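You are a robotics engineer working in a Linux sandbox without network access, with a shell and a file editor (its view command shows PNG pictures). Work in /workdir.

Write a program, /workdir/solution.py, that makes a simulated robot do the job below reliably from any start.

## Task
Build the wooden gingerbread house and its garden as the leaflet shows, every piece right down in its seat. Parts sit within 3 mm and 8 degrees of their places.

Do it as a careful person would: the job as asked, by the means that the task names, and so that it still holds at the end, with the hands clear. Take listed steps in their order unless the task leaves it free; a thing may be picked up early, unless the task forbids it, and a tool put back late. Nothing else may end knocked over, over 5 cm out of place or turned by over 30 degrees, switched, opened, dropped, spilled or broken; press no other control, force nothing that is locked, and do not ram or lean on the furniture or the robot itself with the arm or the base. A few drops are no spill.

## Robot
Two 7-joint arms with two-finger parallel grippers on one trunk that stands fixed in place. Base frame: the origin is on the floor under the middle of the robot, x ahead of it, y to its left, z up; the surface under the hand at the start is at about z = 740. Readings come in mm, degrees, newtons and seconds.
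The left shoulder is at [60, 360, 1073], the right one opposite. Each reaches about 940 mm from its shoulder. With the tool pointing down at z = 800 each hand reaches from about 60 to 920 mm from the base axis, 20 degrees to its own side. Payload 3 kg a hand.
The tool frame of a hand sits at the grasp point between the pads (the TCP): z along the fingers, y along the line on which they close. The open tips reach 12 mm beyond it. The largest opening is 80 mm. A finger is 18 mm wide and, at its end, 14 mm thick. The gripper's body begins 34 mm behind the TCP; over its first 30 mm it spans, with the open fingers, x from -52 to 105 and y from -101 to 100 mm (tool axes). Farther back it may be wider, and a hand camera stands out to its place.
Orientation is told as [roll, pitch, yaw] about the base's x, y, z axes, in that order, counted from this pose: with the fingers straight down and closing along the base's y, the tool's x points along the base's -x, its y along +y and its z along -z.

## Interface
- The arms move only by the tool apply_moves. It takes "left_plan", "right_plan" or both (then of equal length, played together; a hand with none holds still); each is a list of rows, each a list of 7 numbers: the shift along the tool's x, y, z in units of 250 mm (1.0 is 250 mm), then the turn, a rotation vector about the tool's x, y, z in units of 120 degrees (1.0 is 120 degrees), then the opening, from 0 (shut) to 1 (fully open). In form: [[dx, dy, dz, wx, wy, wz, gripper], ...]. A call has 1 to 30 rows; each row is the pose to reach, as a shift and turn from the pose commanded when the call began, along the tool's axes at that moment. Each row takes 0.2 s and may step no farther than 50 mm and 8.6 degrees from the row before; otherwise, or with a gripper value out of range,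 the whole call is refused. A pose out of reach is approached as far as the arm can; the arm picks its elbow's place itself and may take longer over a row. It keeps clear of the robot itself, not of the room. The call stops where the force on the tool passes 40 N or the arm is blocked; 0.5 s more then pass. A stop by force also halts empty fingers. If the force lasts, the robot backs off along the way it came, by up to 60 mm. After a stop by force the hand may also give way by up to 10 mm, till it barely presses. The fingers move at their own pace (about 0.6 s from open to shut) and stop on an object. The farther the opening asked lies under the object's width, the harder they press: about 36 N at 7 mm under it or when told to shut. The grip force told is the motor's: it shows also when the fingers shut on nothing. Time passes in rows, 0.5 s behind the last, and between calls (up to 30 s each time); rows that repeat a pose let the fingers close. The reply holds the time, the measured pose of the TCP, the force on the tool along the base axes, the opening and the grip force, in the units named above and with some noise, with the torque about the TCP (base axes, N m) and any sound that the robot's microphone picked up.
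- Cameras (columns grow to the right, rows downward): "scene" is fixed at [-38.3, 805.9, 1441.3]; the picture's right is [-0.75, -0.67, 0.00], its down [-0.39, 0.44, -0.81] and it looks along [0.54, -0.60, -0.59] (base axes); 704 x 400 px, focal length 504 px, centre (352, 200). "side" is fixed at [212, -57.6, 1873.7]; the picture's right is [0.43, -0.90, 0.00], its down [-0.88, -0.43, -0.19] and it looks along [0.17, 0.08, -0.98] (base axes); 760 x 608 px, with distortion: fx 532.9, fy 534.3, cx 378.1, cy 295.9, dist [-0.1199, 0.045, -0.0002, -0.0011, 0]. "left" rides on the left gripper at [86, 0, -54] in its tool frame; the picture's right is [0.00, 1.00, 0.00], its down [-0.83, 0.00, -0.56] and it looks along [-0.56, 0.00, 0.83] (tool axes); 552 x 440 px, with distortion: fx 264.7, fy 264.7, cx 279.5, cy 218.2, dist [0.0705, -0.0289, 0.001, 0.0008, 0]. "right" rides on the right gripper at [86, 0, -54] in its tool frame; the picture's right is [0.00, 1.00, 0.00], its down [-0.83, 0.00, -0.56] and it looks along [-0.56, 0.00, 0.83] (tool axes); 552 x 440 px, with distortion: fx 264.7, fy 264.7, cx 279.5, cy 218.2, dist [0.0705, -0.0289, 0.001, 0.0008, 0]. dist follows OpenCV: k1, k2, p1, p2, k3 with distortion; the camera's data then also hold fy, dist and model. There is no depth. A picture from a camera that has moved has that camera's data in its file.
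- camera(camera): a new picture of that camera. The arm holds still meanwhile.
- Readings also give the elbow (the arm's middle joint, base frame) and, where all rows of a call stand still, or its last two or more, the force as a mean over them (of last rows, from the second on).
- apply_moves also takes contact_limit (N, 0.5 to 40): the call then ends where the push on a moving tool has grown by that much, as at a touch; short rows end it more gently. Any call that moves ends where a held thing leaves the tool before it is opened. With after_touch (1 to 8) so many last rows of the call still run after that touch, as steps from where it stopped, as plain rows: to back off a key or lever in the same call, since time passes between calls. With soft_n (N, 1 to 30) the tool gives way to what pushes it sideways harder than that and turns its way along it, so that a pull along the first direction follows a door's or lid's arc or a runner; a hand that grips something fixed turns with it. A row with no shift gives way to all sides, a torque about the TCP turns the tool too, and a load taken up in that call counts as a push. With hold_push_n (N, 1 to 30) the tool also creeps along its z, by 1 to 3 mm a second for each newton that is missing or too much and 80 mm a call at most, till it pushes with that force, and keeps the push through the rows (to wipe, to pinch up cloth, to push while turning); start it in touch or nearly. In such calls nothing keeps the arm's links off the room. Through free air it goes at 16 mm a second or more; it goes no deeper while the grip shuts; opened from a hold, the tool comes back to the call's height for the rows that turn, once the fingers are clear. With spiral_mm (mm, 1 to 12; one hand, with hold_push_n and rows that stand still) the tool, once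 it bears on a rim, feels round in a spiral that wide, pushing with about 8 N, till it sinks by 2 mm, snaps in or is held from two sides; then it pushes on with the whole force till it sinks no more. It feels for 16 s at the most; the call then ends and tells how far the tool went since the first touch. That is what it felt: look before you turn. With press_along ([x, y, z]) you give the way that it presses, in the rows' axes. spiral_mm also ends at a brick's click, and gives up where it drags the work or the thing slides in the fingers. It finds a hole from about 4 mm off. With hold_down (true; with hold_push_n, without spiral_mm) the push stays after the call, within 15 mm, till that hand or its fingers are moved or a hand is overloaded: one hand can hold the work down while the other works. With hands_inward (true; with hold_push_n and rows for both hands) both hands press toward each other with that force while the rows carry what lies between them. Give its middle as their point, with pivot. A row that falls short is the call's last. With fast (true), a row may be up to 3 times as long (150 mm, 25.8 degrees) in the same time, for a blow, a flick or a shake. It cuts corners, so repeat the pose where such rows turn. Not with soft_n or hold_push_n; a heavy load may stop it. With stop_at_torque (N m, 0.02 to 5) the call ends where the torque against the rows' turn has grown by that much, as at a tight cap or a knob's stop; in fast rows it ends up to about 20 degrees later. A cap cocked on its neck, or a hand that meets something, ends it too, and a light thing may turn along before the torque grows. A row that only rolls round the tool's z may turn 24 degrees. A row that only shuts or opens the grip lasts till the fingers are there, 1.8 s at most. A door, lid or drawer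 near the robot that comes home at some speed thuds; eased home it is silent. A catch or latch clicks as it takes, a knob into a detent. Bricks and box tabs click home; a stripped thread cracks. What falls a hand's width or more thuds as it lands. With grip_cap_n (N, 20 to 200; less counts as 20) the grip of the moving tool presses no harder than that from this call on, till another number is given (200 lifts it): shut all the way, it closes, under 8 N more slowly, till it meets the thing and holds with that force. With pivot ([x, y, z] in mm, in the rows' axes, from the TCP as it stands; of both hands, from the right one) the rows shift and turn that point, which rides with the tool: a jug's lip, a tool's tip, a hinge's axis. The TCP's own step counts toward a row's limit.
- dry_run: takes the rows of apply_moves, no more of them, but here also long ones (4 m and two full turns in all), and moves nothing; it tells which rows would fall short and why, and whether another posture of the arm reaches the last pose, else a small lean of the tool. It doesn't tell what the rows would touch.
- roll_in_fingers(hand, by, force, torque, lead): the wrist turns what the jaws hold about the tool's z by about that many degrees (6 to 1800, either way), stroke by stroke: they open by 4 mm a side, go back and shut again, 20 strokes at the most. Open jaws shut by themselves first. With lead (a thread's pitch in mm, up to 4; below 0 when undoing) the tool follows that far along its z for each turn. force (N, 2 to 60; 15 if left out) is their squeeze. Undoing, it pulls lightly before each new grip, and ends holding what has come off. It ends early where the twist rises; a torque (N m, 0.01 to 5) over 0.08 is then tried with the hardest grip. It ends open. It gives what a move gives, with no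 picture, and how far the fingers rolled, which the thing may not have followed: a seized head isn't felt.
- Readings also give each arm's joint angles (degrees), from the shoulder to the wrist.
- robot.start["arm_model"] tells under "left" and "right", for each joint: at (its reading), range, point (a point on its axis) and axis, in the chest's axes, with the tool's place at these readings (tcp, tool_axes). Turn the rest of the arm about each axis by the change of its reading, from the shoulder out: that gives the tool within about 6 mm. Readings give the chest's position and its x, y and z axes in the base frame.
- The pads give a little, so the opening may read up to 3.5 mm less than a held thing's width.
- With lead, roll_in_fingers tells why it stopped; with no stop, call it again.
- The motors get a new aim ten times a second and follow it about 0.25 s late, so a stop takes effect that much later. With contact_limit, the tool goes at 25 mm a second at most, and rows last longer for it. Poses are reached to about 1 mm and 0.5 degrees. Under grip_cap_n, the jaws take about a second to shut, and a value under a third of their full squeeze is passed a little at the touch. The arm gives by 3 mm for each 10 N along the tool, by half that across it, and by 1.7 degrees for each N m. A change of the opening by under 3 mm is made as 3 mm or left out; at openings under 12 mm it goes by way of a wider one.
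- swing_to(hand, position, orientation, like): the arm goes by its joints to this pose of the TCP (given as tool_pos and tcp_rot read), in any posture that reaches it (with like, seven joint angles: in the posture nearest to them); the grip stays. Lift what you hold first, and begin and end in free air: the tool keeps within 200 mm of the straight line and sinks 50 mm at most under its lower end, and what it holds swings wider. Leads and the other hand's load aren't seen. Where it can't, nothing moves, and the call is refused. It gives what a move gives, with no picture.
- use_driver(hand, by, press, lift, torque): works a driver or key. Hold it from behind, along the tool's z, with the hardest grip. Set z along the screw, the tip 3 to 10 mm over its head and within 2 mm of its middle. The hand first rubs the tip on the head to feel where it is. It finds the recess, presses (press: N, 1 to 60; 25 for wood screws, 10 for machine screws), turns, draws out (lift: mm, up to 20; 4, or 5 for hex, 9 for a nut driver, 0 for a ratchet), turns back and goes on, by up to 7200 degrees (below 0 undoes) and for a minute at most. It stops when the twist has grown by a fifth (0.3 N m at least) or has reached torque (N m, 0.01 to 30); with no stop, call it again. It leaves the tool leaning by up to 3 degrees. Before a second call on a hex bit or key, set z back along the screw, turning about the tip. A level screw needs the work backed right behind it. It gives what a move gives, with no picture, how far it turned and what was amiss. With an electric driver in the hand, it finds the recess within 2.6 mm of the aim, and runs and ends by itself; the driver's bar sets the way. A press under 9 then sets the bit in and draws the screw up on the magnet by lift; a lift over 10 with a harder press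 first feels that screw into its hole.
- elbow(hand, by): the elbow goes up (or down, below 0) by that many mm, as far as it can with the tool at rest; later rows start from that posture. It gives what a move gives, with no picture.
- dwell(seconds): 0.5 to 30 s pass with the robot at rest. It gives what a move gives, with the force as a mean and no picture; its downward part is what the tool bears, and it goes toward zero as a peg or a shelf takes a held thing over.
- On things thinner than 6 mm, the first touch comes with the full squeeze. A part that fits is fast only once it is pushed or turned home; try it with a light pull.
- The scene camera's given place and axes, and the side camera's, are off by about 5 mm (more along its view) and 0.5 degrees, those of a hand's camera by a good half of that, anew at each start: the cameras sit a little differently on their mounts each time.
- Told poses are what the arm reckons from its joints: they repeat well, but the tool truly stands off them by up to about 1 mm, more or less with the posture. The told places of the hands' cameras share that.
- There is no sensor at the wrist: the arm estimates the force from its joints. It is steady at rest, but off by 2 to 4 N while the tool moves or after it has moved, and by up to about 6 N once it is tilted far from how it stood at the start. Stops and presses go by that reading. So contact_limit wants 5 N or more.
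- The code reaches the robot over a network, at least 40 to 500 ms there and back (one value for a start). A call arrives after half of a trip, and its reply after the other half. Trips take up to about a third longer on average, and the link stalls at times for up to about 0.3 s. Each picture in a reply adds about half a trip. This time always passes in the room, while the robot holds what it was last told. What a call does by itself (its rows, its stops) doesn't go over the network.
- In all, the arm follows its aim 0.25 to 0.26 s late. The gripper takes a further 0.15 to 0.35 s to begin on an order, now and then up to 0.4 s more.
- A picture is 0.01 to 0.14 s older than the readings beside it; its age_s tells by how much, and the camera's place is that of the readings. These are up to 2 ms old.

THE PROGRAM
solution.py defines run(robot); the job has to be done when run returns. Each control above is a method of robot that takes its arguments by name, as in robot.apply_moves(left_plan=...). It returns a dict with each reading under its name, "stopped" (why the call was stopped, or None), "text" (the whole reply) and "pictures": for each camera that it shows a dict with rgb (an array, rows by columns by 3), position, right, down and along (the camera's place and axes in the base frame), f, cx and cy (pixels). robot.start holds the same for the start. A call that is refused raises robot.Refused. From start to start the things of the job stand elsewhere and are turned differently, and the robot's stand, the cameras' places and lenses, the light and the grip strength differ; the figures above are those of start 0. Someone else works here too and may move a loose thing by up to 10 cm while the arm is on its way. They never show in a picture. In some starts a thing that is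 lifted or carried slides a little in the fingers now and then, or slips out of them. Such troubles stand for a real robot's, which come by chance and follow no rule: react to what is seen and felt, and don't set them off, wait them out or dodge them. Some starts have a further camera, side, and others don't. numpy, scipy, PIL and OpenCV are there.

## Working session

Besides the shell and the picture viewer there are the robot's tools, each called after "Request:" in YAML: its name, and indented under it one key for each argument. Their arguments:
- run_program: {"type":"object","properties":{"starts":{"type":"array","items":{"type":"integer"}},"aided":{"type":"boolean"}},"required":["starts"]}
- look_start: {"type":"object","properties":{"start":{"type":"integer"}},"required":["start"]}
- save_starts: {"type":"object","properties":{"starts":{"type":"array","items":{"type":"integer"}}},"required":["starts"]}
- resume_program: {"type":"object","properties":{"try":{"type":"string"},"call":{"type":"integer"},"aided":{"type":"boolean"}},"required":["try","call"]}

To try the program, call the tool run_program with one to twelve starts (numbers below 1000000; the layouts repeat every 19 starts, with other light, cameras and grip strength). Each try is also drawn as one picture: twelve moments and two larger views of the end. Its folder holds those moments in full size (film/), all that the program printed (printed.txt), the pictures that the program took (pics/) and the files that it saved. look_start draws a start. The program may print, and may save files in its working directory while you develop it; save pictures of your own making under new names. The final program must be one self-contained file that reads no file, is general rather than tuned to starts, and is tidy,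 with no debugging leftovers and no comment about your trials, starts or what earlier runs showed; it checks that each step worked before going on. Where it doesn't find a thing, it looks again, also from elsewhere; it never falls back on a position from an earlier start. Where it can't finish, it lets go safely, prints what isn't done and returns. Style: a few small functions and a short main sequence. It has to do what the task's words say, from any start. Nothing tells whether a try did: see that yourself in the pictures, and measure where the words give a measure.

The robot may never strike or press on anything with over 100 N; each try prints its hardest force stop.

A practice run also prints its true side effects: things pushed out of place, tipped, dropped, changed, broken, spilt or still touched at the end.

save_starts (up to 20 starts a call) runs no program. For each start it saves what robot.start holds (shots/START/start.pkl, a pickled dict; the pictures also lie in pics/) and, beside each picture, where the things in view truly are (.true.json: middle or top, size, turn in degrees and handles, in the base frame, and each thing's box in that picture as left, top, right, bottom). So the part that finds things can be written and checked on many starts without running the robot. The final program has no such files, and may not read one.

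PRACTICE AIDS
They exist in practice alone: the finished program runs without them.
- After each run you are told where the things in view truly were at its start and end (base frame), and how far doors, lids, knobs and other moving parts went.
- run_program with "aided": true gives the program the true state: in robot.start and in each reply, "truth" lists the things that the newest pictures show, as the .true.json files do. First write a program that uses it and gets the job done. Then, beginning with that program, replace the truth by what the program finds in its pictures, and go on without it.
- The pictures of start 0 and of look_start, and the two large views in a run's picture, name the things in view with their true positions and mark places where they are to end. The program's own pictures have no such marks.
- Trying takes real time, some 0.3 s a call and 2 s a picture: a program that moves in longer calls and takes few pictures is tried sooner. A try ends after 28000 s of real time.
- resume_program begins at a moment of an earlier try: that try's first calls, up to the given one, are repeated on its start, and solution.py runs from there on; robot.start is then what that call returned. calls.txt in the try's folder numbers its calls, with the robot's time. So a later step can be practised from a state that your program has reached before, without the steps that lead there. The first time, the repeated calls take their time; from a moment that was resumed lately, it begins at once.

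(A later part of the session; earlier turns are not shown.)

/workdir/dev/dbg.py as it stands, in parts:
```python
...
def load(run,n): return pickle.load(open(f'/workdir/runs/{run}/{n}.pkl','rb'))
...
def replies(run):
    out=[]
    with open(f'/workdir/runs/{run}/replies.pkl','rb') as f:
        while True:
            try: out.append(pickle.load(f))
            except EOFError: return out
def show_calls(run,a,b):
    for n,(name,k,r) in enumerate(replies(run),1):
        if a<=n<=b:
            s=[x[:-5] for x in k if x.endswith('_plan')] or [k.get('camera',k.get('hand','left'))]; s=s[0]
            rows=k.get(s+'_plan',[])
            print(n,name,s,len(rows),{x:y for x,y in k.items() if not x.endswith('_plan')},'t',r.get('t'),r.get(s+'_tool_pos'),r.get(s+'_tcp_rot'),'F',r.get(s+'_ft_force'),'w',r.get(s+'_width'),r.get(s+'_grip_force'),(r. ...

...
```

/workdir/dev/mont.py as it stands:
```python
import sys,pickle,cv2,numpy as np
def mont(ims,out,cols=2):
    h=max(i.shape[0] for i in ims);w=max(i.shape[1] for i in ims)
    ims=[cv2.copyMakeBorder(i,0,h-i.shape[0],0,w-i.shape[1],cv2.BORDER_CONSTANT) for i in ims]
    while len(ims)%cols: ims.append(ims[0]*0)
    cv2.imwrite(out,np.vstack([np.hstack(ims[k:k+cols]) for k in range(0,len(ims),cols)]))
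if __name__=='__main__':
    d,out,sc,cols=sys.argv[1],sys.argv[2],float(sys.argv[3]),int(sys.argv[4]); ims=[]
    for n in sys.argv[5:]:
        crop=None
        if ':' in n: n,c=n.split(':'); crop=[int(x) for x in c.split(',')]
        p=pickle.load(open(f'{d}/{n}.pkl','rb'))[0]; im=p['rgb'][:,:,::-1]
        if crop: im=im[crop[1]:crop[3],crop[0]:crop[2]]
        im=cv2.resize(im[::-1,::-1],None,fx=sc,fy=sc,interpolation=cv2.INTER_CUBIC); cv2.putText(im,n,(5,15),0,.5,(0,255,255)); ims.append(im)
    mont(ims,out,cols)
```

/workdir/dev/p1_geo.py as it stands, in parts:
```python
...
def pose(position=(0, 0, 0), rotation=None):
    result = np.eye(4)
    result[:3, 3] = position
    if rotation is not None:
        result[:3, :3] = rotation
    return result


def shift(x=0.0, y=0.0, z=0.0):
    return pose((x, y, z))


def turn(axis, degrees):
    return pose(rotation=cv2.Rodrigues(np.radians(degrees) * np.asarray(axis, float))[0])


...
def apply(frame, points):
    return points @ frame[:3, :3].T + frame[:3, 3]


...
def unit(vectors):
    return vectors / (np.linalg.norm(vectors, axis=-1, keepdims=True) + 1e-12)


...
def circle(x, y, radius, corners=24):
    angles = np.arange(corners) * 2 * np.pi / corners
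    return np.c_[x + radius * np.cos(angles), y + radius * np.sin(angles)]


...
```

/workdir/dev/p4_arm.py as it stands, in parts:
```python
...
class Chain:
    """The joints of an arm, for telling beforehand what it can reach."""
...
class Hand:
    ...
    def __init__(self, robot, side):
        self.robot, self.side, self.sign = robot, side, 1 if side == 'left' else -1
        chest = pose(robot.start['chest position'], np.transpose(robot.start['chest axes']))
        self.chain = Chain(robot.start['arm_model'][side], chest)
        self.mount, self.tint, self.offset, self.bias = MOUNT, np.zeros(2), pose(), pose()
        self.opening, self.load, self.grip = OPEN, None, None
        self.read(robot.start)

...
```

Request:
run_program:
  starts: [10,11,12,13]

```text
start 10: the program ran to its end; ended at 1254 s after 673 calls; force stops 0; side effects: none; picture: runs/015_start10/film.png
truly, at the start (base frame, mm): snowy base board middle [542.0, 90.0, 749.0], turned 176.0 degrees; grooved corner post middle [548.0, -125.0, 787.0], turned -90.0 degrees; grooved corner post middle [548.0, -185.0, 787.0], turned -90.0 degrees; grooved corner post middle [548.0, -245.0, 787.0], turned -90.0 degrees; grooved corner post middle [548.0, -305.0, 787.0], turned -90.0 degrees; window wall middle [530.0, 385.0, 788.0], turned -126.0 degrees; window wall middle [570.0, 356.0, 788.0], turned -126.0 degrees; door gable middle [611.0, 327.0, 809.0], turned -126.0 degrees; door gable middle [651.0, 297.0, 809.0], turned -126.0 degrees; white ridge beam middle [349.0, 59.0, 753.0], turned 173.0 degrees; roof panel middle [384.0, 295.0, 756.0], turned 55.0 degrees; roof panel middle [423.0, 554.0, 756.0], turned -138.0 degrees; red chimney middle [513.0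, -383.0, 751.0], turned -149.0 degrees; wooden lollipop middle [618.0, -165.0, 791.0], turned -90.0 degrees; wooden lollipop middle [618.0, -265.0, 791.0], turned -90.0 degrees; wooden gumdrop middle [340.0, 161.0, 756.0], turned 15.0 degrees
truly, at the end (base frame, mm): snowy base board middle [542.0, 90.0, 749.0], turned 176.0 degrees; grooved corner post middle [592.0, 6.0, 787.0], turned 175.0 degrees; grooved corner post middle [482.0, 13.0, 787.0], turned -3.0 degrees; grooved corner post middle [597.0, 96.0, 787.0], turned 178.0 degrees; grooved corner post middle [488.0, 103.0, 787.0], turned 85.0 degrees; window wall middle [595.0, 51.0, 801.0], turned -93.0 degrees; window wall middle [485.0, 57.0, 801.0], turned 86.0 degrees; door gable middle [537.0, 10.0, 822.0], turned -3.0 degrees; door gable middle [542.0, 99.0, 822.0], turned -3.0 degrees; white ridge beam middle [540.0, 55.0, 883.0], turned -4.0 degrees; roof panel middle [490.0, 57.0, 868.0], turned -3.0 degrees; roof panel middle [589.0, 52.0, 868.0], turned -3.0 degrees; red chimney middle [540.0, 55.0, 908.0], turned 86.0 degrees; wooden lollipop middle [650.0, 128.0, 791.0], turned -4.0 degrees; wooden lollipop middle [439.0, 141.0, 791.0], turned 176.0 degrees; wooden gumdrop middle [572.0, 135.0, 762.0], turned -131.0 degrees
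The house and its garden are built.

start 11: the program ran to its end; ended at 1036 s after 625 calls; force stops 0; side effects: none; picture: runs/015_start11/film.png
truly, at the start (base frame, mm): snowy base board middle [627.0, 135.0, 749.0], turned 175.0 degrees; grooved corner post middle [606.0, -103.0, 787.0], turned -86.0 degrees; grooved corner post middle [610.0, -163.0, 787.0], turned -86.0 degrees; grooved corner post middle [614.0, -223.0, 787.0], turned -86.0 degrees; grooved corner post middle [618.0, -283.0, 787.0], turned -86.0 degrees; window wall middle [569.0, 457.0, 788.0], turned -116.0 degrees; window wall middle [614.0, 435.0, 788.0], turned -116.0 degrees; door gable middle [659.0, 414.0, 809.0], turned -116.0 degrees; door gable middle [704.0, 392.0, 809.0], turned -116.0 degrees; white ridge beam middle [415.0, 189.0, 753.0], turned 133.0 degrees; roof panel middle [431.0, 355.0, 756.0], turned -33.0 degrees; roof panel middle [459.0, 615.0, 756.0], turned -155.0 degrees; red chimney middle [381.0, -140.0, 763.0], turned -57.0 degrees; wooden lollipop middle [679.0, -139.0, 791.0], turned -86.0 degrees; wooden lollipop middle [685.0, -239.0, 791.0], turned -86.0 degrees; wooden gumdrop middle [388.0, -251.0, 756.0], turned 176.0 degrees
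truly, at the end (base frame, mm): snowy base board middle [627.0, 135.0, 749.0], turned 175.0 degrees; grooved corner post middle [674.0, 51.0, 787.0], turned 175.0 degrees; grooved corner post middle [564.0, 61.0, 787.0], turned 175.0 degrees; grooved corner post middle [683.0, 140.0, 787.0], turned -95.0 degrees; grooved corner post middle [573.0, 150.0, 787.0], turned 172.0 degrees; window wall middle [678.0, 95.0, 801.0], turned 85.0 degrees; window wall middle [568.0, 105.0, 801.0], turned 85.0 degrees; door gable middle [620.0, 56.0, 822.0], turned 175.0 degrees; door gable middle [628.0, 145.0, 822.0], turned 175.0 degrees; white ridge beam middle [624.0, 101.0, 883.0], turned 175.0 degrees; roof panel middle [575.0, 106.0, 868.0], turned 175.0 degrees; roof panel middle [673.0, 96.0, 868.0], turned -5.0 degrees; red chimney middle [624.0, 101.0, 908.0], turned 175.0 degrees; wooden lollipop middle [736.0, 170.0, 791.0], turned 175.0 degrees; wooden lollipop middle [525.0, 190.0, 791.0], turned 175.0 degrees; wooden gumdrop middle [661.0, 215.0, 762.0], turned 156.0 degrees
Trying again: the fingers missed the gumdrop.
The house and its garden are built.

start 12: the program ran to its end; ended at 1506 s after 718 calls; force stops 0; side effects: none; picture: runs/015_start12/film.png
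truly, at the start (base frame, mm): snowy base board middle [553.0, 68.0, 749.0], turned -90.0 degrees; grooved corner post middle [615.0, -113.0, 787.0], turned -91.0 degrees; grooved corner post middle [614.0, -173.0, 787.0], turned -91.0 degrees; grooved corner post middle [613.0, -233.0, 787.0], turned -91.0 degrees; grooved corner post middle [612.0, -293.0, 787.0], turned -91.0 degrees; window wall middle [571.0, 336.0, 788.0], turned -98.0 degrees; window wall middle [620.0, 330.0, 788.0], turned -98.0 degrees; door gable middle [670.0, 323.0, 809.0], turned -98.0 degrees; door gable middle [719.0, 317.0, 809.0], turned -98.0 degrees; white ridge beam middle [393.0, -159.0, 753.0], turned 17.0 degrees; roof panel middle [429.0, 337.0, 756.0], turned -61.0 degrees; roof panel middle [576.0, 579.0, 756.0], turned -52.0 degrees; red chimney middle [558.0, -400.0, 763.0], turned 7.0 degrees; wooden lollipop middle [685.0, -154.0, 791.0], turned -91.0 degrees; wooden lollipop middle [683.0, -254.0, 791.0], turned -91.0 degrees; wooden gumdrop middle [719.0, 39.0, 756.0], turned 95.0 degrees
truly, at the end (base frame, mm): snowy base board middle [553.0, 68.0, 749.0], turned -90.0 degrees; grooved corner post middle [633.0, 122.0, 787.0], turned -91.0 degrees; grooved corner post middle [633.0, 11.0, 787.0], turned 90.0 degrees; grooved corner post middle [543.0, 122.0, 787.0], turned -90.0 degrees; grooved corner post middle [543.0, 11.0, 787.0], turned -90.0 degrees; window wall middle [588.0, 122.0, 801.0], turned 0.0 degrees; window wall middle [588.0, 10.0, 801.0], turned 0.0 degrees; door gable middle [633.0, 66.0, 822.0], turned -90.0 degrees; door gable middle [543.0, 67.0, 822.0], turned 90.0 degrees; white ridge beam middle [589.0, 66.0, 883.0], turned 90.0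 degrees; roof panel middle [588.0, 17.0, 868.0], turned 90.0 degrees; roof panel middle [589.0, 116.0, 868.0], turned 90.0 degrees; red chimney middle [589.0, 66.0, 908.0], turned -2.0 degrees; wooden lollipop middle [508.0, 173.0, 791.0], turned -90.0 degrees; wooden lollipop middle [508.0, -38.0, 791.0], turned -90.0 degrees; wooden gumdrop middle [719.0, 39.0, 756.0], turned 95.0 degrees
Trying again: the fingers missed the gumdrop.
Trying again: the fingers missed the gumdrop.
Trying again: the fingers missed the gumdrop.
Trying again: the fingers missed the gumdrop.
Trying again: the fingers missed the gumdrop.
Trying again: the fingers missed the gumdrop.
Trying again: the fingers missed the gumdrop.
Trying again: the fingers missed the gumdrop.
Trying again: the fingers missed the gumdrop.
Trying again: the fingers missed the gumdrop.
Trying again: the fingers missed the gumdrop.
Trying again: the fingers missed the gumdrop.
Trying again: the fingers missed the gumdrop.
Trying again: the fingers missed the gumdrop.
Trying again: the fingers missed the gumdrop.
Trying again: the fingers missed the gumdrop.
Not done. Still to be seated: gumdrop, fence, fence.

start 13: the program ran to its end; ended at 1025 s after 624 calls; force stops 0; side effects: none; picture: runs/015_start13/film.png
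truly, at the start (base frame, mm): snowy base board middle [694.0, 40.0, 749.0], turned -94.0 degrees; grooved corner post middle [652.0, -214.0, 787.0], turned -86.0 degrees; grooved corner post middle [656.0, -274.0, 787.0], turned -86.0 degrees; grooved corner post middle [661.0, -334.0, 787.0], turned -86.0 degrees; grooved corner post middle [665.0, -393.0, 787.0], turned -86.0 degrees; window wall middle [631.0, 311.0, 788.0], turned -96.0 degrees; window wall middle [681.0, 306.0, 788.0], turned -96.0 degrees; door gable middle [731.0, 300.0, 809.0], turned -96.0 degrees; door gable middle [780.0, 295.0, 809.0], turned -96.0 degrees; white ridge beam middle [474.0, 43.0, 753.0], turned 156.0 degrees; roof panel middle [493.0, 231.0, 756.0], turned 14.0 degrees; roof panel middle [524.0, 465.0, 756.0], turned -148.0 degrees; red chimney middle [806.0, -196.0, 763.0], turned 120.0 degrees; wooden lollipop middle [725.0, -249.0, 791.0], turned -86.0 degrees; wooden lollipop middle [732.0, -349.0, 791.0], turned -86.0 degrees; wooden gumdrop middle [436.0, -195.0, 756.0], turned -146.0 degrees
truly, at the end (base frame, mm): snowy base board middle [694.0, 40.0, 749.0], turned -94.0 degrees; grooved corner post middle [778.0, 89.0, 787.0], turned -94.0 degrees; grooved corner post middle [769.0, -21.0, 787.0], turned 84.0 degrees; grooved corner post middle [688.0, 95.0, 787.0], turned 86.0 degrees; grooved corner post middle [679.0, -14.0, 787.0], turned 86.0 degrees; window wall middle [732.0, 93.0, 801.0], turned -4.0 degrees; window wall middle [724.0, -17.0, 801.0], turned 176.0 degrees; door gable middle [774.0, 33.0, 822.0], turned -95.0 degrees; door gable middle [683.0, 40.0, 822.0], turned -94.0 degrees; white ridge beam middle [728.0, 37.0, 883.0], turned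 -94.0 degrees; roof panel middle [732.0, 86.0, 868.0], turned -94.0 degrees; roof panel middle [724.0, -13.0, 868.0], turned -94.0 degrees; red chimney middle [728.0, 37.0, 908.0], turned 86.0 degrees; wooden lollipop middle [656.0, 149.0, 791.0], turned -94.0 degrees; wooden lollipop middle [641.0, -63.0, 791.0], turned 86.0 degrees; wooden gumdrop middle [644.0, 16.0, 762.0], turned -26.0 degrees
The house and its garden are built.
```

```bash
cd /workdir/dev; cat brief.py seg.sh; python brief.py 015_start10 015_start11 015_start12 015_start13 | cut -c1-260 | grep -v -E "goal: g[0-9.]+ P ok0.(7[5-9]|8|9)[0-9]*$"
```

```text
import sys,re
# one line per leg
for run in sys.argv[1:]:
    print('==',run); cur=''
    for l in open(f'/workdir/runs/{run}/log.txt'):
        w=l.split()
        if len(w)<4: continue
        k=w[3]
        if k=='LEG':
            print(cur) if cur else 0
            cur=f"{w[1]} {w[4]} {w[5][0]} c{w[6]} w{w[7]} {'R ' if w[8]=='20.0' else ''}{w[-1]}:"
        elif k=='gripped': cur+=f' g{w[5]}'
        elif k=='pushed': cur+=' P' if w[5]=='True' else ' x'
        elif k=='felt': cur+=' F'+re.search(r'\[(.*)\]',l)[1].split()[2]
        elif k=='left': cur+=f' ok{w[5]}'+('' if w[6]=='1' else '/'+w[6])
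        elif k=='TROUBLE': cur+=f' !!{w[1]} '+' '.join(w[4:])
        elif k=='search' and cur: m=re.search(r'\[\(array\((\[.*?\])\), (\S+), (\S+?)\)',l); cur+=f" S({w[4]} {re.sub(r'[ .]','',m[1])} z{m[2]} {m[3]} {w[-1]})"
        elif k in('stop','sound'): cur+=f" [{w[1]} {' '.join(w[4:])[:70]}]"
        elif k=='END' or 'Error' in l or k=='Traceback': print(cur); cur=''; print(l.strip())
    if cur: print(cur)
#!/bin/bash
awk -v a=$2 -v b=$3 '{c=substr($2,2)+0; if (c>=a && c<=b) print}' /workdir/runs/$1/log.txt | sed -E 's/array\(//g; s/\]\)/]/g; s/  +/ /g; s/\[ /[/g; s/ \]/]/g; s/\. / /g; s/\.,/,/g; s/^[0-9]+s //; s/ p[0-9]+ / /' | grep -v -E "${4:-zzzz}" | cut -c1-${5:-170}
== 015_start10
c345 chimney r c5.7 w24 goal: g23.7 x F10.96 x F11.05 [c376 apply_moves stopped in row 5 (right hand): it sank and bears again, or] F-0.62 ok0.85
c435 gumdrop l c10.0 w18 goal: g16.8 x F12.45 x F12.24 [c464 apply_moves stopped in row 5 (left hand): it sank and bears again, or ] F1.86 ok0.76 [c470 dry_run left hand would fall short: row 10, 11 (row 10: the arm would ] [c471 dry_run left hand would fall s
c479 gumdrop r c18.3 w18 hole: g16.8 P ok0.8
c506 gumdrop l c12.6 w18 goal: g16.8 P ok0.45
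1254s c673 p148 END cpu 260.8 wall 1233.63 rss 576
== 015_start11
c337 chimney l c0.0 w24 goal: g23.2 x F10.31 x F10.24 [c364 apply_moves stopped in row 5 (left hand): it sank and bears again, or ] F-1.05 ok0.74
c425 gumdrop l c9.5 w18 goal: g16.3 x F-0.56 ok0.82
c451 gumdrop l c11.7 w18 goal: g16.7 P ok0.52
c506 gumdrop l c6.0 w18 goal: [c515 apply_moves left hand out of reach, approached as far as the arm can: ] !!c517 the fingers missed the gumdrop
1036s c625 p137 END cpu 247.68 wall 1083.32 rss 606
== 015_start12
c343 chimney r c0.0 w24 goal: g23.5 x F10.16 x F10.01 [c371 apply_moves stopped in row 5 (right hand): it sank and bears again, or] F-1.2 ok0.8/6
c443 gumdrop l c9.3 w18 goal: g16.8 x F12.53 x F12.15 [c471 apply_moves stopped in row 5 (left hand): it sank and bears again, or ] F-0.21 ok0.78
c478 gumdrop r c10.3 w18 goal: g16.8 x F12.42 x F12.54 [c507 apply_moves stopped in row 5 (right hand): it sank and bears again, or] F-0.06 ok0.82
c539 gumdrop r c10.7 w18 hole: !!c549 the fingers missed the gumdrop
c551 gumdrop r c13.5 w18 hole: !!c560 the fingers missed the gumdrop
c562 gumdrop r c14.9 w18 hole: !!c571 the fingers missed the gumdrop
c573 gumdrop r c18.5 w18 hole: !!c582 the fingers missed the gumdrop
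c584 gumdrop r c22.6 w18 hole: !!c593 the fingers missed the gumdrop
c595 gumdrop r c26.4 w18 hole: !!c604 the fingers missed the gumdrop
c606 gumdrop r c30.2 w18 hole: !!c615 the fingers missed the gumdrop
c617 gumdrop r c34.2 w18 hole: !!c626 the fingers missed the gumdrop
c628 gumdrop r c38.3 w18 hole: !!c637 the fingers missed the gumdrop
c639 gumdrop r c46.1 w18 hole: !!c648 the fingers missed the gumdrop
c650 gumdrop r c17.7 w18 hole: !!c659 the fingers missed the gumdrop
c661 gumdrop r c50.1 w18 hole: !!c670 the fingers missed the gumdrop
c672 gumdrop r c50.3 w18 hole: !!c681 the fingers missed the gumdrop
c683 gumdrop r c58.0 w18 hole: !!c692 the fingers missed the gumdrop
c694 gumdrop r c62.0 w18 hole: !!c703 the fingers missed the gumdrop
c705 gumdrop r c66.0 w18 hole: !!c714 the fingers missed the gumdrop
1506s c718 p151 END cpu 560.11 wall 1654.56 rss 392
== 015_start13
c252 beam l c0.0 w14 goal: g13.8 x F7.77 P ok0.89
c340 chimney r c0.2 w24 goal: g23.0 P ok0.73/4
c372 lollipop r c3.6 w10 goal: g9.5 x F13.97 P ok0.89
c432 gumdrop r c8.8 w18 goal: g16.5 x F10.83 x F12.26 [c460 apply_moves stopped in row 5 (right hand): it sank and bears again, or] F-0.15 ok0.77
c468 gumdrop l c9.7 w18 goal: g16.8 P ok0.74
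c497 gumdrop r c2.1 w18 goal: g16.8 x F2.14 ok0.74
c578 fence r c4.0 w56 goal: g55.5 P ok0.74
1025s c624 p136 END cpu 225.54 wall 1060.64 rss 624
```

View /workdir/runs/015_start12/film.png

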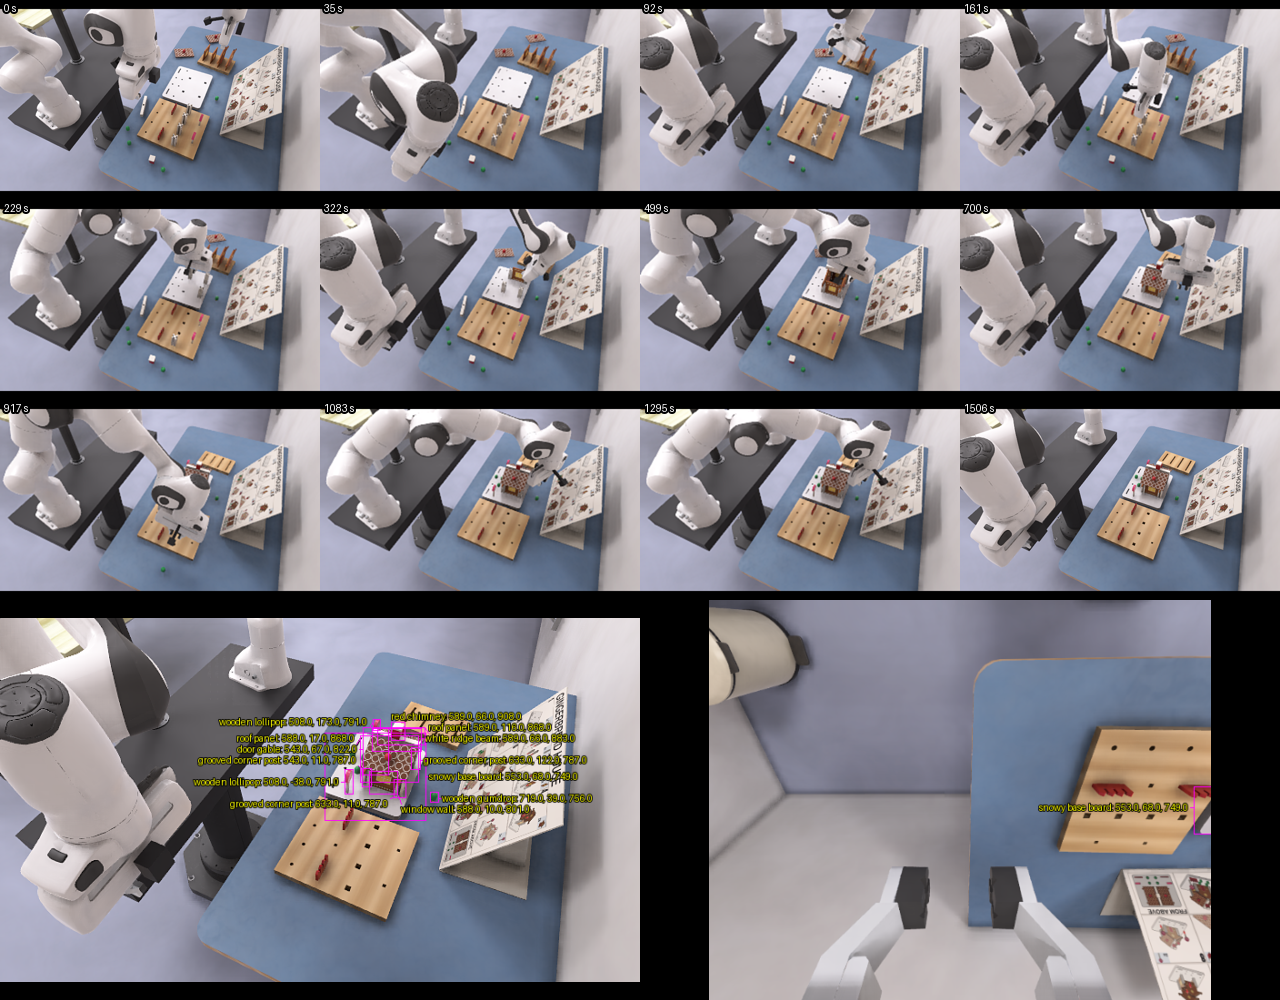

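```bash
cd /workdir/dev; cat dbg.py; ./seg.sh 015_start12 539 562; grep ahead ../runs/015_start12/log.txt; python - <<'E'
from dbg import *
show_calls('015_start12',540,551)
E
```

```text
import pickle,json,sys,time,os
def note(*a,**k):
    if VERBOSE: print(*a)
VERBOSE=False; OFFSET=0
def dump_state(s): pass
for f in ('p1_geo','p2_models','p3_vision','p4_arm','p5_plan','p6_site','p7_task'):
    if os.path.exists(f'/workdir/dev/{f}.py'): exec(compile(open(f'/workdir/dev/{f}.py').read(),f'/workdir/dev/{f}.py','exec'))
from mont import mont
np.set_printoptions(precision=2,suppress=True,linewidth=170)
def load(run,n): return pickle.load(open(f'/workdir/runs/{run}/{n}.pkl','rb'))
def truth(i): return json.load(open(f'/workdir/shots/{i%19}/pics/000_scene.true.json'))['things']
def overlay(view,items,sc=3,crop=True,others=(),fingers=True,pad=25):
    im=cv2.resize(view.image[:,:,::-1].astype(np.uint8),None,fx=sc,fy=sc,interpolation=cv2.INTER_CUBIC); allp=[]
    for shape,T in items:
        idx=visible_edges(shape,T,view,others)
        if not len(idx): continue
        px=view.project(apply(inverse(view.camera)@T,shape.edges[idx])); allp.append(px)
        _,_,_,off,st=match_edges(shape,T,view,idx,1.5)
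        for p,o,s in zip(px,off,st):
            cv2.circle(im,(int((p[0]+.5)*sc*8-4),int((p[1]+.5)*sc*8-4)),9 if sc>1.5 else 4,(0,255,0) if abs(o)<1 and s>.4 else (255,0,255),-1,cv2.LINE_AA,3)
    if crop and allp:
        a=np.concatenate(allp); lo=(np.maximum(a.min(0)-pad,0)*sc).astype(int); hi=((a.max(0)+pad)*sc).astype(int); im=im[lo[1]:hi[1],lo[0]:hi[0]]
    return np.ascontiguousarray(im[::-1,::-1])
def fitin(im,w,h):
    s=min(w/im.shape[1],h/im.shape[0],1); return cv2.resize(im,None,fx=s,fy=s,interpolation=cv2.INTER_AREA)
def reading(o,side): return pose(o[side+'_tool_pos'],Rotation.from_euler('xyz',o[side+'_tcp_rot'],degrees=True).as_matrix()@np.diag([-1,1,-1.]))
def tpose(t,z): return shift(t['centre'][0],t['centre'][1],z)@turn(Z,t['yaw'])
def true_decks(i):
    t=truth(i); B=tpose(t[0],758)
    c=np.mean([x['centre'] for x in t[1:5]],0); d=np.subtract(t[4]['centre'],t[1]['centre']); Tr=shift(c[0],c[1],758)@turn(Z,np.degrees(np.arctan2(d[1],d[0])))@shift(y=-35)
    c=np.mean([x['centre'] for x in t[5:9]],0); d=np.subtract(t[8]['centre'],t[5]['centre']); Rk=shift(c[0],c[1],758)@turn(Z,np.degrees(np.arctan2(d[1],d[0]))-90)
    return B,Tr,Rk

class H:
    def __init__(s,mount=MOUNT,width=80): s.mount=mount; s.width=width; s.tint=np.array([-.165,.205]); s.offset=pose()
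def survey_views(i):
    hs={'left':H(),'right':H()}; vs={'left':[],'right':[]}
    for s,p,o in load(f'005_start{i}','survey'): vs[s].append(View(p,hs[s]))
    return hs,vs
def replies(run):
    out=[]
    with open(f'/workdir/runs/{run}/replies.pkl','rb') as f:
        while True:
            try: out.append(pickle.load(f))
            except EOFError: return out
def show_calls(run,a,b):
    for n,(name,k,r) in enumerate(replies(run),1):
        if a<=n<=b:
            s=[x[:-5] for x in k if x.endswith('_plan')] or [k.get('camera',k.get('hand','left'))]; s=s[0]
            rows=k.get(s+'_plan',[])
            print(n,name,s,len(rows),{x:y for x,y in k.items() if not x.endswith('_plan')},'t',r.get('t'),r.get(s+'_tool_pos'),r.get(s+'_tcp_rot'),'F',r.get(s+'_ft_force'),'w',r.get(s+'_width'),r.get(s+'_grip_force'),(r.get('stopped') or '')[:70])

_d=open('/workdir/dev/d_debug.py').read(); exec(_d[_d.index('def _all'):_d.index('def load_state')])
class Dry:
    def __init__(s,run): s.start=pickle.load(open(f'/workdir/runs/{run}/start.pkl','rb'))
    def dry_run(s,**k): return {'text':''}
    Refused=KeyError
def site_at(run,call=None):
    import glob
    f=sorted(glob.glob(f'/workdir/runs/{run}/state*.pkl')); f=f[0] if call is None else [x for x in f if int(x[-8:-4])<=call][-1]
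    site=restore(Site(Dry(run)),pickle.load(open(f,'rb'))); site.park=lambda h:0; return site
def views_in(run,site,calls,R=None):
    R=R or replies(run); out=[]
    for c in calls:
        name,k,r=R[c-1]; side=k['camera']; h=site.hands[side=='right']
        last=[x[2] for x in R[:c] if x[0] in('apply_moves','swing_to')][-1]; h.load=None; h.read(last)
        p=dict(r['pictures'][side]); p['rgb']=cv2.imdecode(p['rgb'],1); out.append(View(p,h))
    return out
c539 LEG gumdrop right 10.7 18 0.25 [0 0 13.5 0 -0 0.] hole 
c543 refit gumdrop [0.63 0.37 -0.47 -0.01 -0 -0.01] 0.73 #227
c545 refit gumdrop [0.59 -0.32 -0.44 0 -0 0.11] 0.75 #228
c545 refit gumdrop [-0.11 0.04 -0.01 0 -0 0.07] 0.77 #229
c549 TROUBLE the fingers missed the gumdrop 
c551 LEG gumdrop right 13.5 18 0.25 [0 0 13.5 0 -0 0.] hole 
c554 refit gumdrop [-0.01 -0.15 0.74 -0.01 0.01 0.02] 0.71 #230
c556 refit gumdrop [-0.06 0.37 -0.64 -0 -0.01 0.01] 0.75 #231
c556 refit gumdrop [-0.05 0.03 0.03 -0 0 0.1] 0.77 #232
c560 TROUBLE the fingers missed the gumdrop 
c562 LEG gumdrop right 14.9 18 0.25 [0 0 13.5 0 -0 0.] hole 
97s c47 p22 ahead chimney [ 557.01 -400.65  763.72] 0.0 0.0 
97s c47 p22 ahead gumdrop [ 385.78 -309.3   756.21] 0.0 0.0 
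97s c47 p22 ahead gumdrop [ 429.02 -370.05  756.03] 0.09 0.09 
97s c47 p22 ahead gumdrop [ 613.1  -416.16  756.32] 0.0 0.0 
97s c47 p22 ahead gumdrop [718.57  37.83 756.33] 2.54 0.0 
540 apply_moves right 22 {} t 970.3 [702.1, 54.4, 904.9] [-0.7, 1.4, 143.0] F [-0.3, -1.5, 0.1] w 25.8 0.0 
541 apply_moves right 3 {} t 971.8 [721.1, 38.3, 846.3] [0.1, 0.1, 152.1] F [1.0, -2.1, -0.5] w 25.8 0.1 
542 apply_moves right 1 {} t 972.6 [720.1, 37.8, 846.6] [0.0, 0.1, 152.1] F [0.9, -1.8, -0.1] w 25.8 0.1 
543 camera right 0 {'camera': 'right'} t None None None F None w None None 
544 apply_moves right 3 {} t 974.2 [718.6, 39.0, 801.1] [0.1, 0.1, 152.1] F [3.2, -1.4, 0.2] w 25.8 0.0 
545 camera right 0 {'camera': 'right'} t None None None F None w None None 
546 apply_moves right 4 {'contact_limit': 12} t 976.0 [718.4, 39.4, 778.9] [0.1, 0.1, 152.1] F [2.5, -0.1, -1.1] w 25.8 0.1 
547 apply_moves right 2 {'contact_limit': 10} t 977.2 [719.9, 41.7, 774.6] [-0.5, 0.0, 152.6] F [1.3, -0.9, 0.8] w 25.8 0.0 
548 apply_moves right 1 {} t 978.0 [717.7, 40.5, 775.4] [-0.4, 0.3, 152.1] F [0.8, -1.8, -1.5] w 25.8 0.1 
549 apply_moves right 8 {} t 980.3 [716.9, 37.0, 838.7] [0.6, -0.4, 152.1] F [1.3, -1.0, -0.4] w 25.8 0.0 
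550 apply_moves right 6 {'contact_limit': 20} t 983.0 [716.9, 36.7, 889.5] [0.6, -0.4, 152.1] F [0.9, -0.4, -1.9] w 25.8 0.0 
551 dry_run right 24 {} t None None None F None w None None 
```

```bash
cd /workdir/dev; python - <<'E'
from dbg import *
R=replies('015_start12')
for c in (546,547,548,557,558,569,580,591,602,613,624,635,646,657,668):
    name,k,r=R[c-1]
    print(c,name,{a:b for a,b in k.items() if 'plan' not in a},(np.array(k['right_plan'])[:,:3]*250).round(1).tolist()[-1], r['right_tool_pos'],r['right_tcp_rot'],r['right_joint angles'],r['right_ft_force'],r['stopped'])
print(R[546][2]['text'])
st=pickle.load(open('../runs/015_start12/start.pkl','rb')); print(st['arm_model']['right']['range'])
E
```

```text
546 apply_moves {'contact_limit': 12} [-0.7, -0.2, 22.1] [718.4, 39.4, 778.9] [0.1, 0.1, 152.1] [31.0, 63.9, 0.4, 61.0, -0.6, 55.1, -120.5] [2.5, -0.1, -1.1] None
547 apply_moves {'contact_limit': 10} [-0.1, 0.1, 9.9] [719.9, 41.7, 774.6] [-0.5, 0.0, 152.6] [30.8, 64.8, 0.7, 60.0, -0.5, 54.7, -121.1] [1.3, -0.9, 0.8] None
548 apply_moves {} [-0.4, 2.9, 0.4] [717.7, 40.5, 775.4] [-0.4, 0.3, 152.1] [31.0, 64.0, 0.5, 61.5, -0.6, 54.0, -120.5] [0.8, -1.8, -1.5] None
557 apply_moves {'contact_limit': 12} [-0.1, 0.3, 22.7] [718.6, 39.2, 778.7] [0.0, 0.2, 162.5] [30.2, 63.7, 1.7, 61.4, -2.0, 54.8, -130.4] [1.7, -1.0, 0.7] None
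558 apply_moves {'contact_limit': 10} [-0.1, 0.2, 9.9] [720.1, 41.6, 775.4] [-0.6, 0.4, 162.5] [30.1, 64.5, 1.9, 60.6, -2.0, 54.2, -130.4] [1.0, -2.1, 0.1] None
569 apply_moves {'contact_limit': 10} [-0.1, -0.0, 10.1] [719.7, 41.8, 775.3] [-0.7, 0.3, 152.8] [31.2, 64.4, 0.2, 60.9, -0.1, 53.9, -121.5] [0.7, -2.2, 0.6] None
580 apply_moves {'contact_limit': 10} [0.1, 0.0, 10.0] [720.1, 41.8, 775.2] [-0.6, 0.4, 152.8] [31.2, 64.6, 0.2, 60.4, -0.2, 54.3, -121.4] [0.7, -1.0, -1.1] None
591 apply_moves {'contact_limit': 10} [-0.1, 0.1, 10.1] [719.7, 42.1, 775.0] [-0.4, 0.1, 153.1] [31.2, 64.8, 0.3, 60.1, -0.1, 54.7, -121.8] [2.5, -2.1, 1.1] None
602 apply_moves {'contact_limit': 10} [0.2, 0.3, 10.0] [720.7, 41.5, 774.7] [-0.5, 0.1, 153.1] [31.2, 64.9, 0.1, 59.9, 0.1, 54.8, -121.9] [1.3, -1.5, 1.8] None
613 apply_moves {'contact_limit': 10} [-0.1, -0.0, 9.8] [719.9, 42.0, 775.3] [-0.5, 0.3, 153.4] [30.1, 64.7, 1.9, 60.3, -2.1, 54.5, -121.3] [2.0, -3.0, -2.0] None
624 apply_moves {'contact_limit': 10} [0.1, 0.0, 9.9] [720.1, 42.0, 774.7] [-0.4, 0.1, 152.9] [30.1, 64.9, 1.9, 59.9, -2.0, 54.8, -120.9] [1.2, -1.5, -0.5] None
635 apply_moves {'contact_limit': 10} [-0.1, 0.1, 9.9] [720.8, 41.6, 775.7] [-0.7, 0.4, 153.4] [30.1, 64.6, 1.9, 60.5, -2.1, 54.1, -121.3] [1.3, -1.5, -0.3] None
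646 apply_moves {'contact_limit': 10} [-0.0, -0.0, 10.0] [720.2, 41.4, 774.8] [-0.5, 0.1, 153.1] [30.1, 64.8, 2.0, 60.1, -1.9, 54.7, -121.1] [1.9, -3.5, -0.2] None
657 apply_moves {'contact_limit': 10} [0.1, 0.1, 10.1] [719.6, 41.4, 774.7] [-0.5, 0.2, 163.3] [29.3, 64.7, 3.2, 60.4, -3.3, 54.5, -130.7] [1.8, -2.5, -0.5] None
668 apply_moves {'contact_limit': 10} [0.0, 0.1, 10.0] [720.0, 41.7, 775.1] [-0.5, 0.2, 153.5] [30.4, 64.8, 1.5, 60.1, -1.5, 54.7, -121.6] [0.5, -1.1, -0.8] None
t: 977.2
left_tool_pos: [400.6, 540.0, 1080.6]
left_tcp_rot: [-0.1, 0.3, 0.1]
left_ft_force: [1.7, -0.4, 0.7]
left_wrist_torque: [-0.06, 0.25, 0.02]
left_width: 25.8
left_grip_force: 0.1
left_joint angles: [-27.0, -28.9, -0.7, 146.0, -0.5, 63.2, -27.3]
left_elbow: [-12.0, 323.8, 1389.1]
right_tool_pos: [719.9, 41.7, 774.6]
right_tcp_rot: [-0.5, 0.0, 152.6]
right_ft_force: [1.3, -0.9, 0.8]
right_wrist_torque: [-0.02, 0.11, 0.1]
right_width: 25.8
right_grip_force: 0.0
right_joint angles: [30.8, 64.8, 0.7, 60.0, -0.5, 54.7, -121.1]
right_elbow: [334.9, -194.2, 1132.9]
right joints allow a turn about the tool's z of: [260.0, -100.0]
the right forearm leant on something, up to 19 N
chest position: [-0.3, 0.0, 1073.0]
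chest axes: [[1.0, 0.0, 0.0002], [0.0, 1.0, 0.0], [-0.0002, 0.0, 1.0]]
[[-164.0, 164.0], [-99.0, 99.0], [-164.0, 164.0], [6.0, 174.0], [-164.0, 164.0], [-33.0, 179.0], [-209.0, 119.0]]
```

```bash
cd /workdir/dev; cat > t41.py <<'E'
from dbg import *
import glob,re
seen=collections.defaultdict(list)
for d in (sys.argv[1:] or sorted(glob.glob('../runs/01*'))):
    run=d.split('/')[-1]
    if not os.path.exists(f'../runs/{run}/replies.pkl'): continue
    for n,(name,k,r) in enumerate(replies(run),1):
        for l in r['text'].split('\n'):
            if re.match(r'(t|left_.*|right_.*|chest .*):',l) or 'joints allow' in l or name in('camera','dry_run'): continue
            seen[re.sub(r'-?[\d.]+','#',l)[:130]].append(f'{run}:{n}')
for l,v in seen.items(): print(len(v),l,v[:1],v[-1:], sorted({x.split(':')[0] for x in v}) if 'lean' in l or 'touch' in l else '')
E
python t41.py
```

```text
117 stopped in row # (right hand): the force on the tool changed by as much as was asked; the commanded pose now lies on the row's lin ['010_start3:135'] ['015_start13:598'] 
263 stopped in row # (left hand): the force on the tool changed by as much as was asked; the commanded pose now lies on the row's line ['010_start3:231'] ['015_start13:546'] 
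3 stopped in row # (left hand): the held thing left the tool; the commanded pose is now the measured one ['010_start4:62'] ['013_start9:263'] 
1 right hand out of reach, approached as far as the arm can: row # (row #: the arm is stretched; short by # mm and # degrees) ['011_start4:413'] ['011_start4:413'] 
2 heard: thud ['011_start4:624'] ['013_start9:263'] 
2 stopped in row # (right hand): the held thing left the tool; the commanded pose is now the measured one ['011_start4:624'] ['012_start5:374'] 
16 the right tool went since the first touch: [#, #, #] ['012_start3:68'] ['015_start13:460'] ['012_start3', '012_start5', '013_start10', '013_start7', '013_start8', '015_start10', '015_start12', '015_start13']
13 stopped in row # (right hand): it sank and bears again, or is held from two sides; the commanded pose is now the measured one ['012_start3:68'] ['015_start13:460'] 
16 the left tool went since the first touch: [#, #, #] ['012_start5:68'] ['015_start12:471'] ['012_start5', '013_start10', '015_start10', '015_start11', '015_start12']
14 stopped in row # (left hand): it sank and bears again, or is held from two sides; the commanded pose is now the measured one ['012_start5:68'] ['015_start12:471'] 
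4 left hand out of reach, approached as far as the arm can: row # (row #: the arm is stretched; short by # mm and # degrees) ['012_start5:438'] ['015_start11:515'] 
24 left hand out of reach, approached as far as the arm can: row # (row #: the arm would meet the other arm; short by # mm and # degr ['012_start5:683'] ['013_start8:614'] 
1 left hand out of reach, approached as far as the arm can: row # (row #: the arm would meet the robot's body; short by # mm and # d ['013_start10:580'] ['013_start10:580'] 
4 right hand out of reach, approached as far as the arm can: row # (row #: joint # at its end (# is at the shoulder); short by # mm  ['013_start7:471'] ['013_start7:474'] 
48 the right forearm leant on something, up to # N ['015_start12:547'] ['015_start12:714'] ['015_start12']
```

```bash
cd /workdir/dev; cat > t42.py <<'E'
from dbg import *
def forearm_frame(ch,joints):
    F=pose()
    for p,a,q,q0 in list(zip(ch.points,ch.axes,joints,ch.at))[:5]: F=F@shift(*p)@turn(a,q-q0)@shift(*-p)
    z=unit(ch.axes[4]*np.sign(ch.axes[4]@(ch.points[5]-ch.points[3]))); y=ch.axes[5]
    return F@pose(ch.points[5],np.c_[np.cross(y,z),y,z])
ims=[]
for i in (12,0,5):
    st=pickle.load(open(f'../shots/{i}/start.pkl','rb')); chest=pose(st['chest position'],np.transpose(st['chest axes']))
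    p=st['pictures']['scene']; im=cv2.resize(p['rgb'][:,:,::-1],None,fx=2,fy=2,interpolation=cv2.INTER_CUBIC)
    for side in('left','right'):
        ch=Chain(st['arm_model'][side],chest)
        if i==12: print(side,ch.points.round(),ch.axes.round(2),ch.at)
        F=forearm_frame(ch,ch.at)
        def draw(P,col):
            P=apply(F,P)-p['position']; uv=np.c_[P@p['right'],P@p['down']]/(P@p['along'])[:,None]*p['f']+(p['cx'],p['cy'])
            cv2.polylines(im,[(uv*2).astype(np.int32)],True,col,1,cv2.LINE_AA)
        c=circle(0,0,55)
        for y,col in((-58,(255,0,0)),(40,(0,255,0)),(130,(0,0,255))): draw(np.c_[c[:,0],np.full(24,y),c[:,1]],col)
        draw(np.c_[c,np.full(24,-260)],(0,255,255))
    ims.append(im)
cv2.imwrite('/tmp/m.png',np.vstack([ims[0][:560],ims[1][:560]]))
E
python t42.py
```

```text
left [[  60.  360. 1073.]
 [  60.  360. 1073.]
 [ 167.  324. 1368.]
 [ 238.  294. 1339.]
 [ 593.  147. 1260.]
 [ 593.  147. 1260.]
 [ 675.  112. 1153.]] [[ 0.    0.   -1.  ]
 [ 0.32  0.95  0.  ]
 [-0.34  0.11 -0.93]
 [ 0.38  0.93 -0.02]
 [-0.84  0.36  0.4 ]
 [ 0.39  0.92  0.  ]
 [-0.   -0.    1.  ]] [18.73 20.96  3.79 92.79 -1.54 66.22 22.78]
right [[  60. -360. 1073.]
 [  60. -360. 1073.]
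 [ -49. -369. 1370.]
 [  28. -356. 1398.]
 [ 399. -300. 1281.]
 [ 399. -300. 1281.]
 [ 486. -288. 1174.]] [[ 0.    0.    1.  ]
 [-0.08  1.    0.  ]
 [-0.34 -0.03  0.94]
 [-0.16  0.99 -0.03]
 [ 0.86  0.12 -0.49]
 [-0.14  0.99  0.  ]
 [-0.    0.   -1.  ]] [  4.7  -20.16   4.63 139.59   1.85  60.52   8.15]
```

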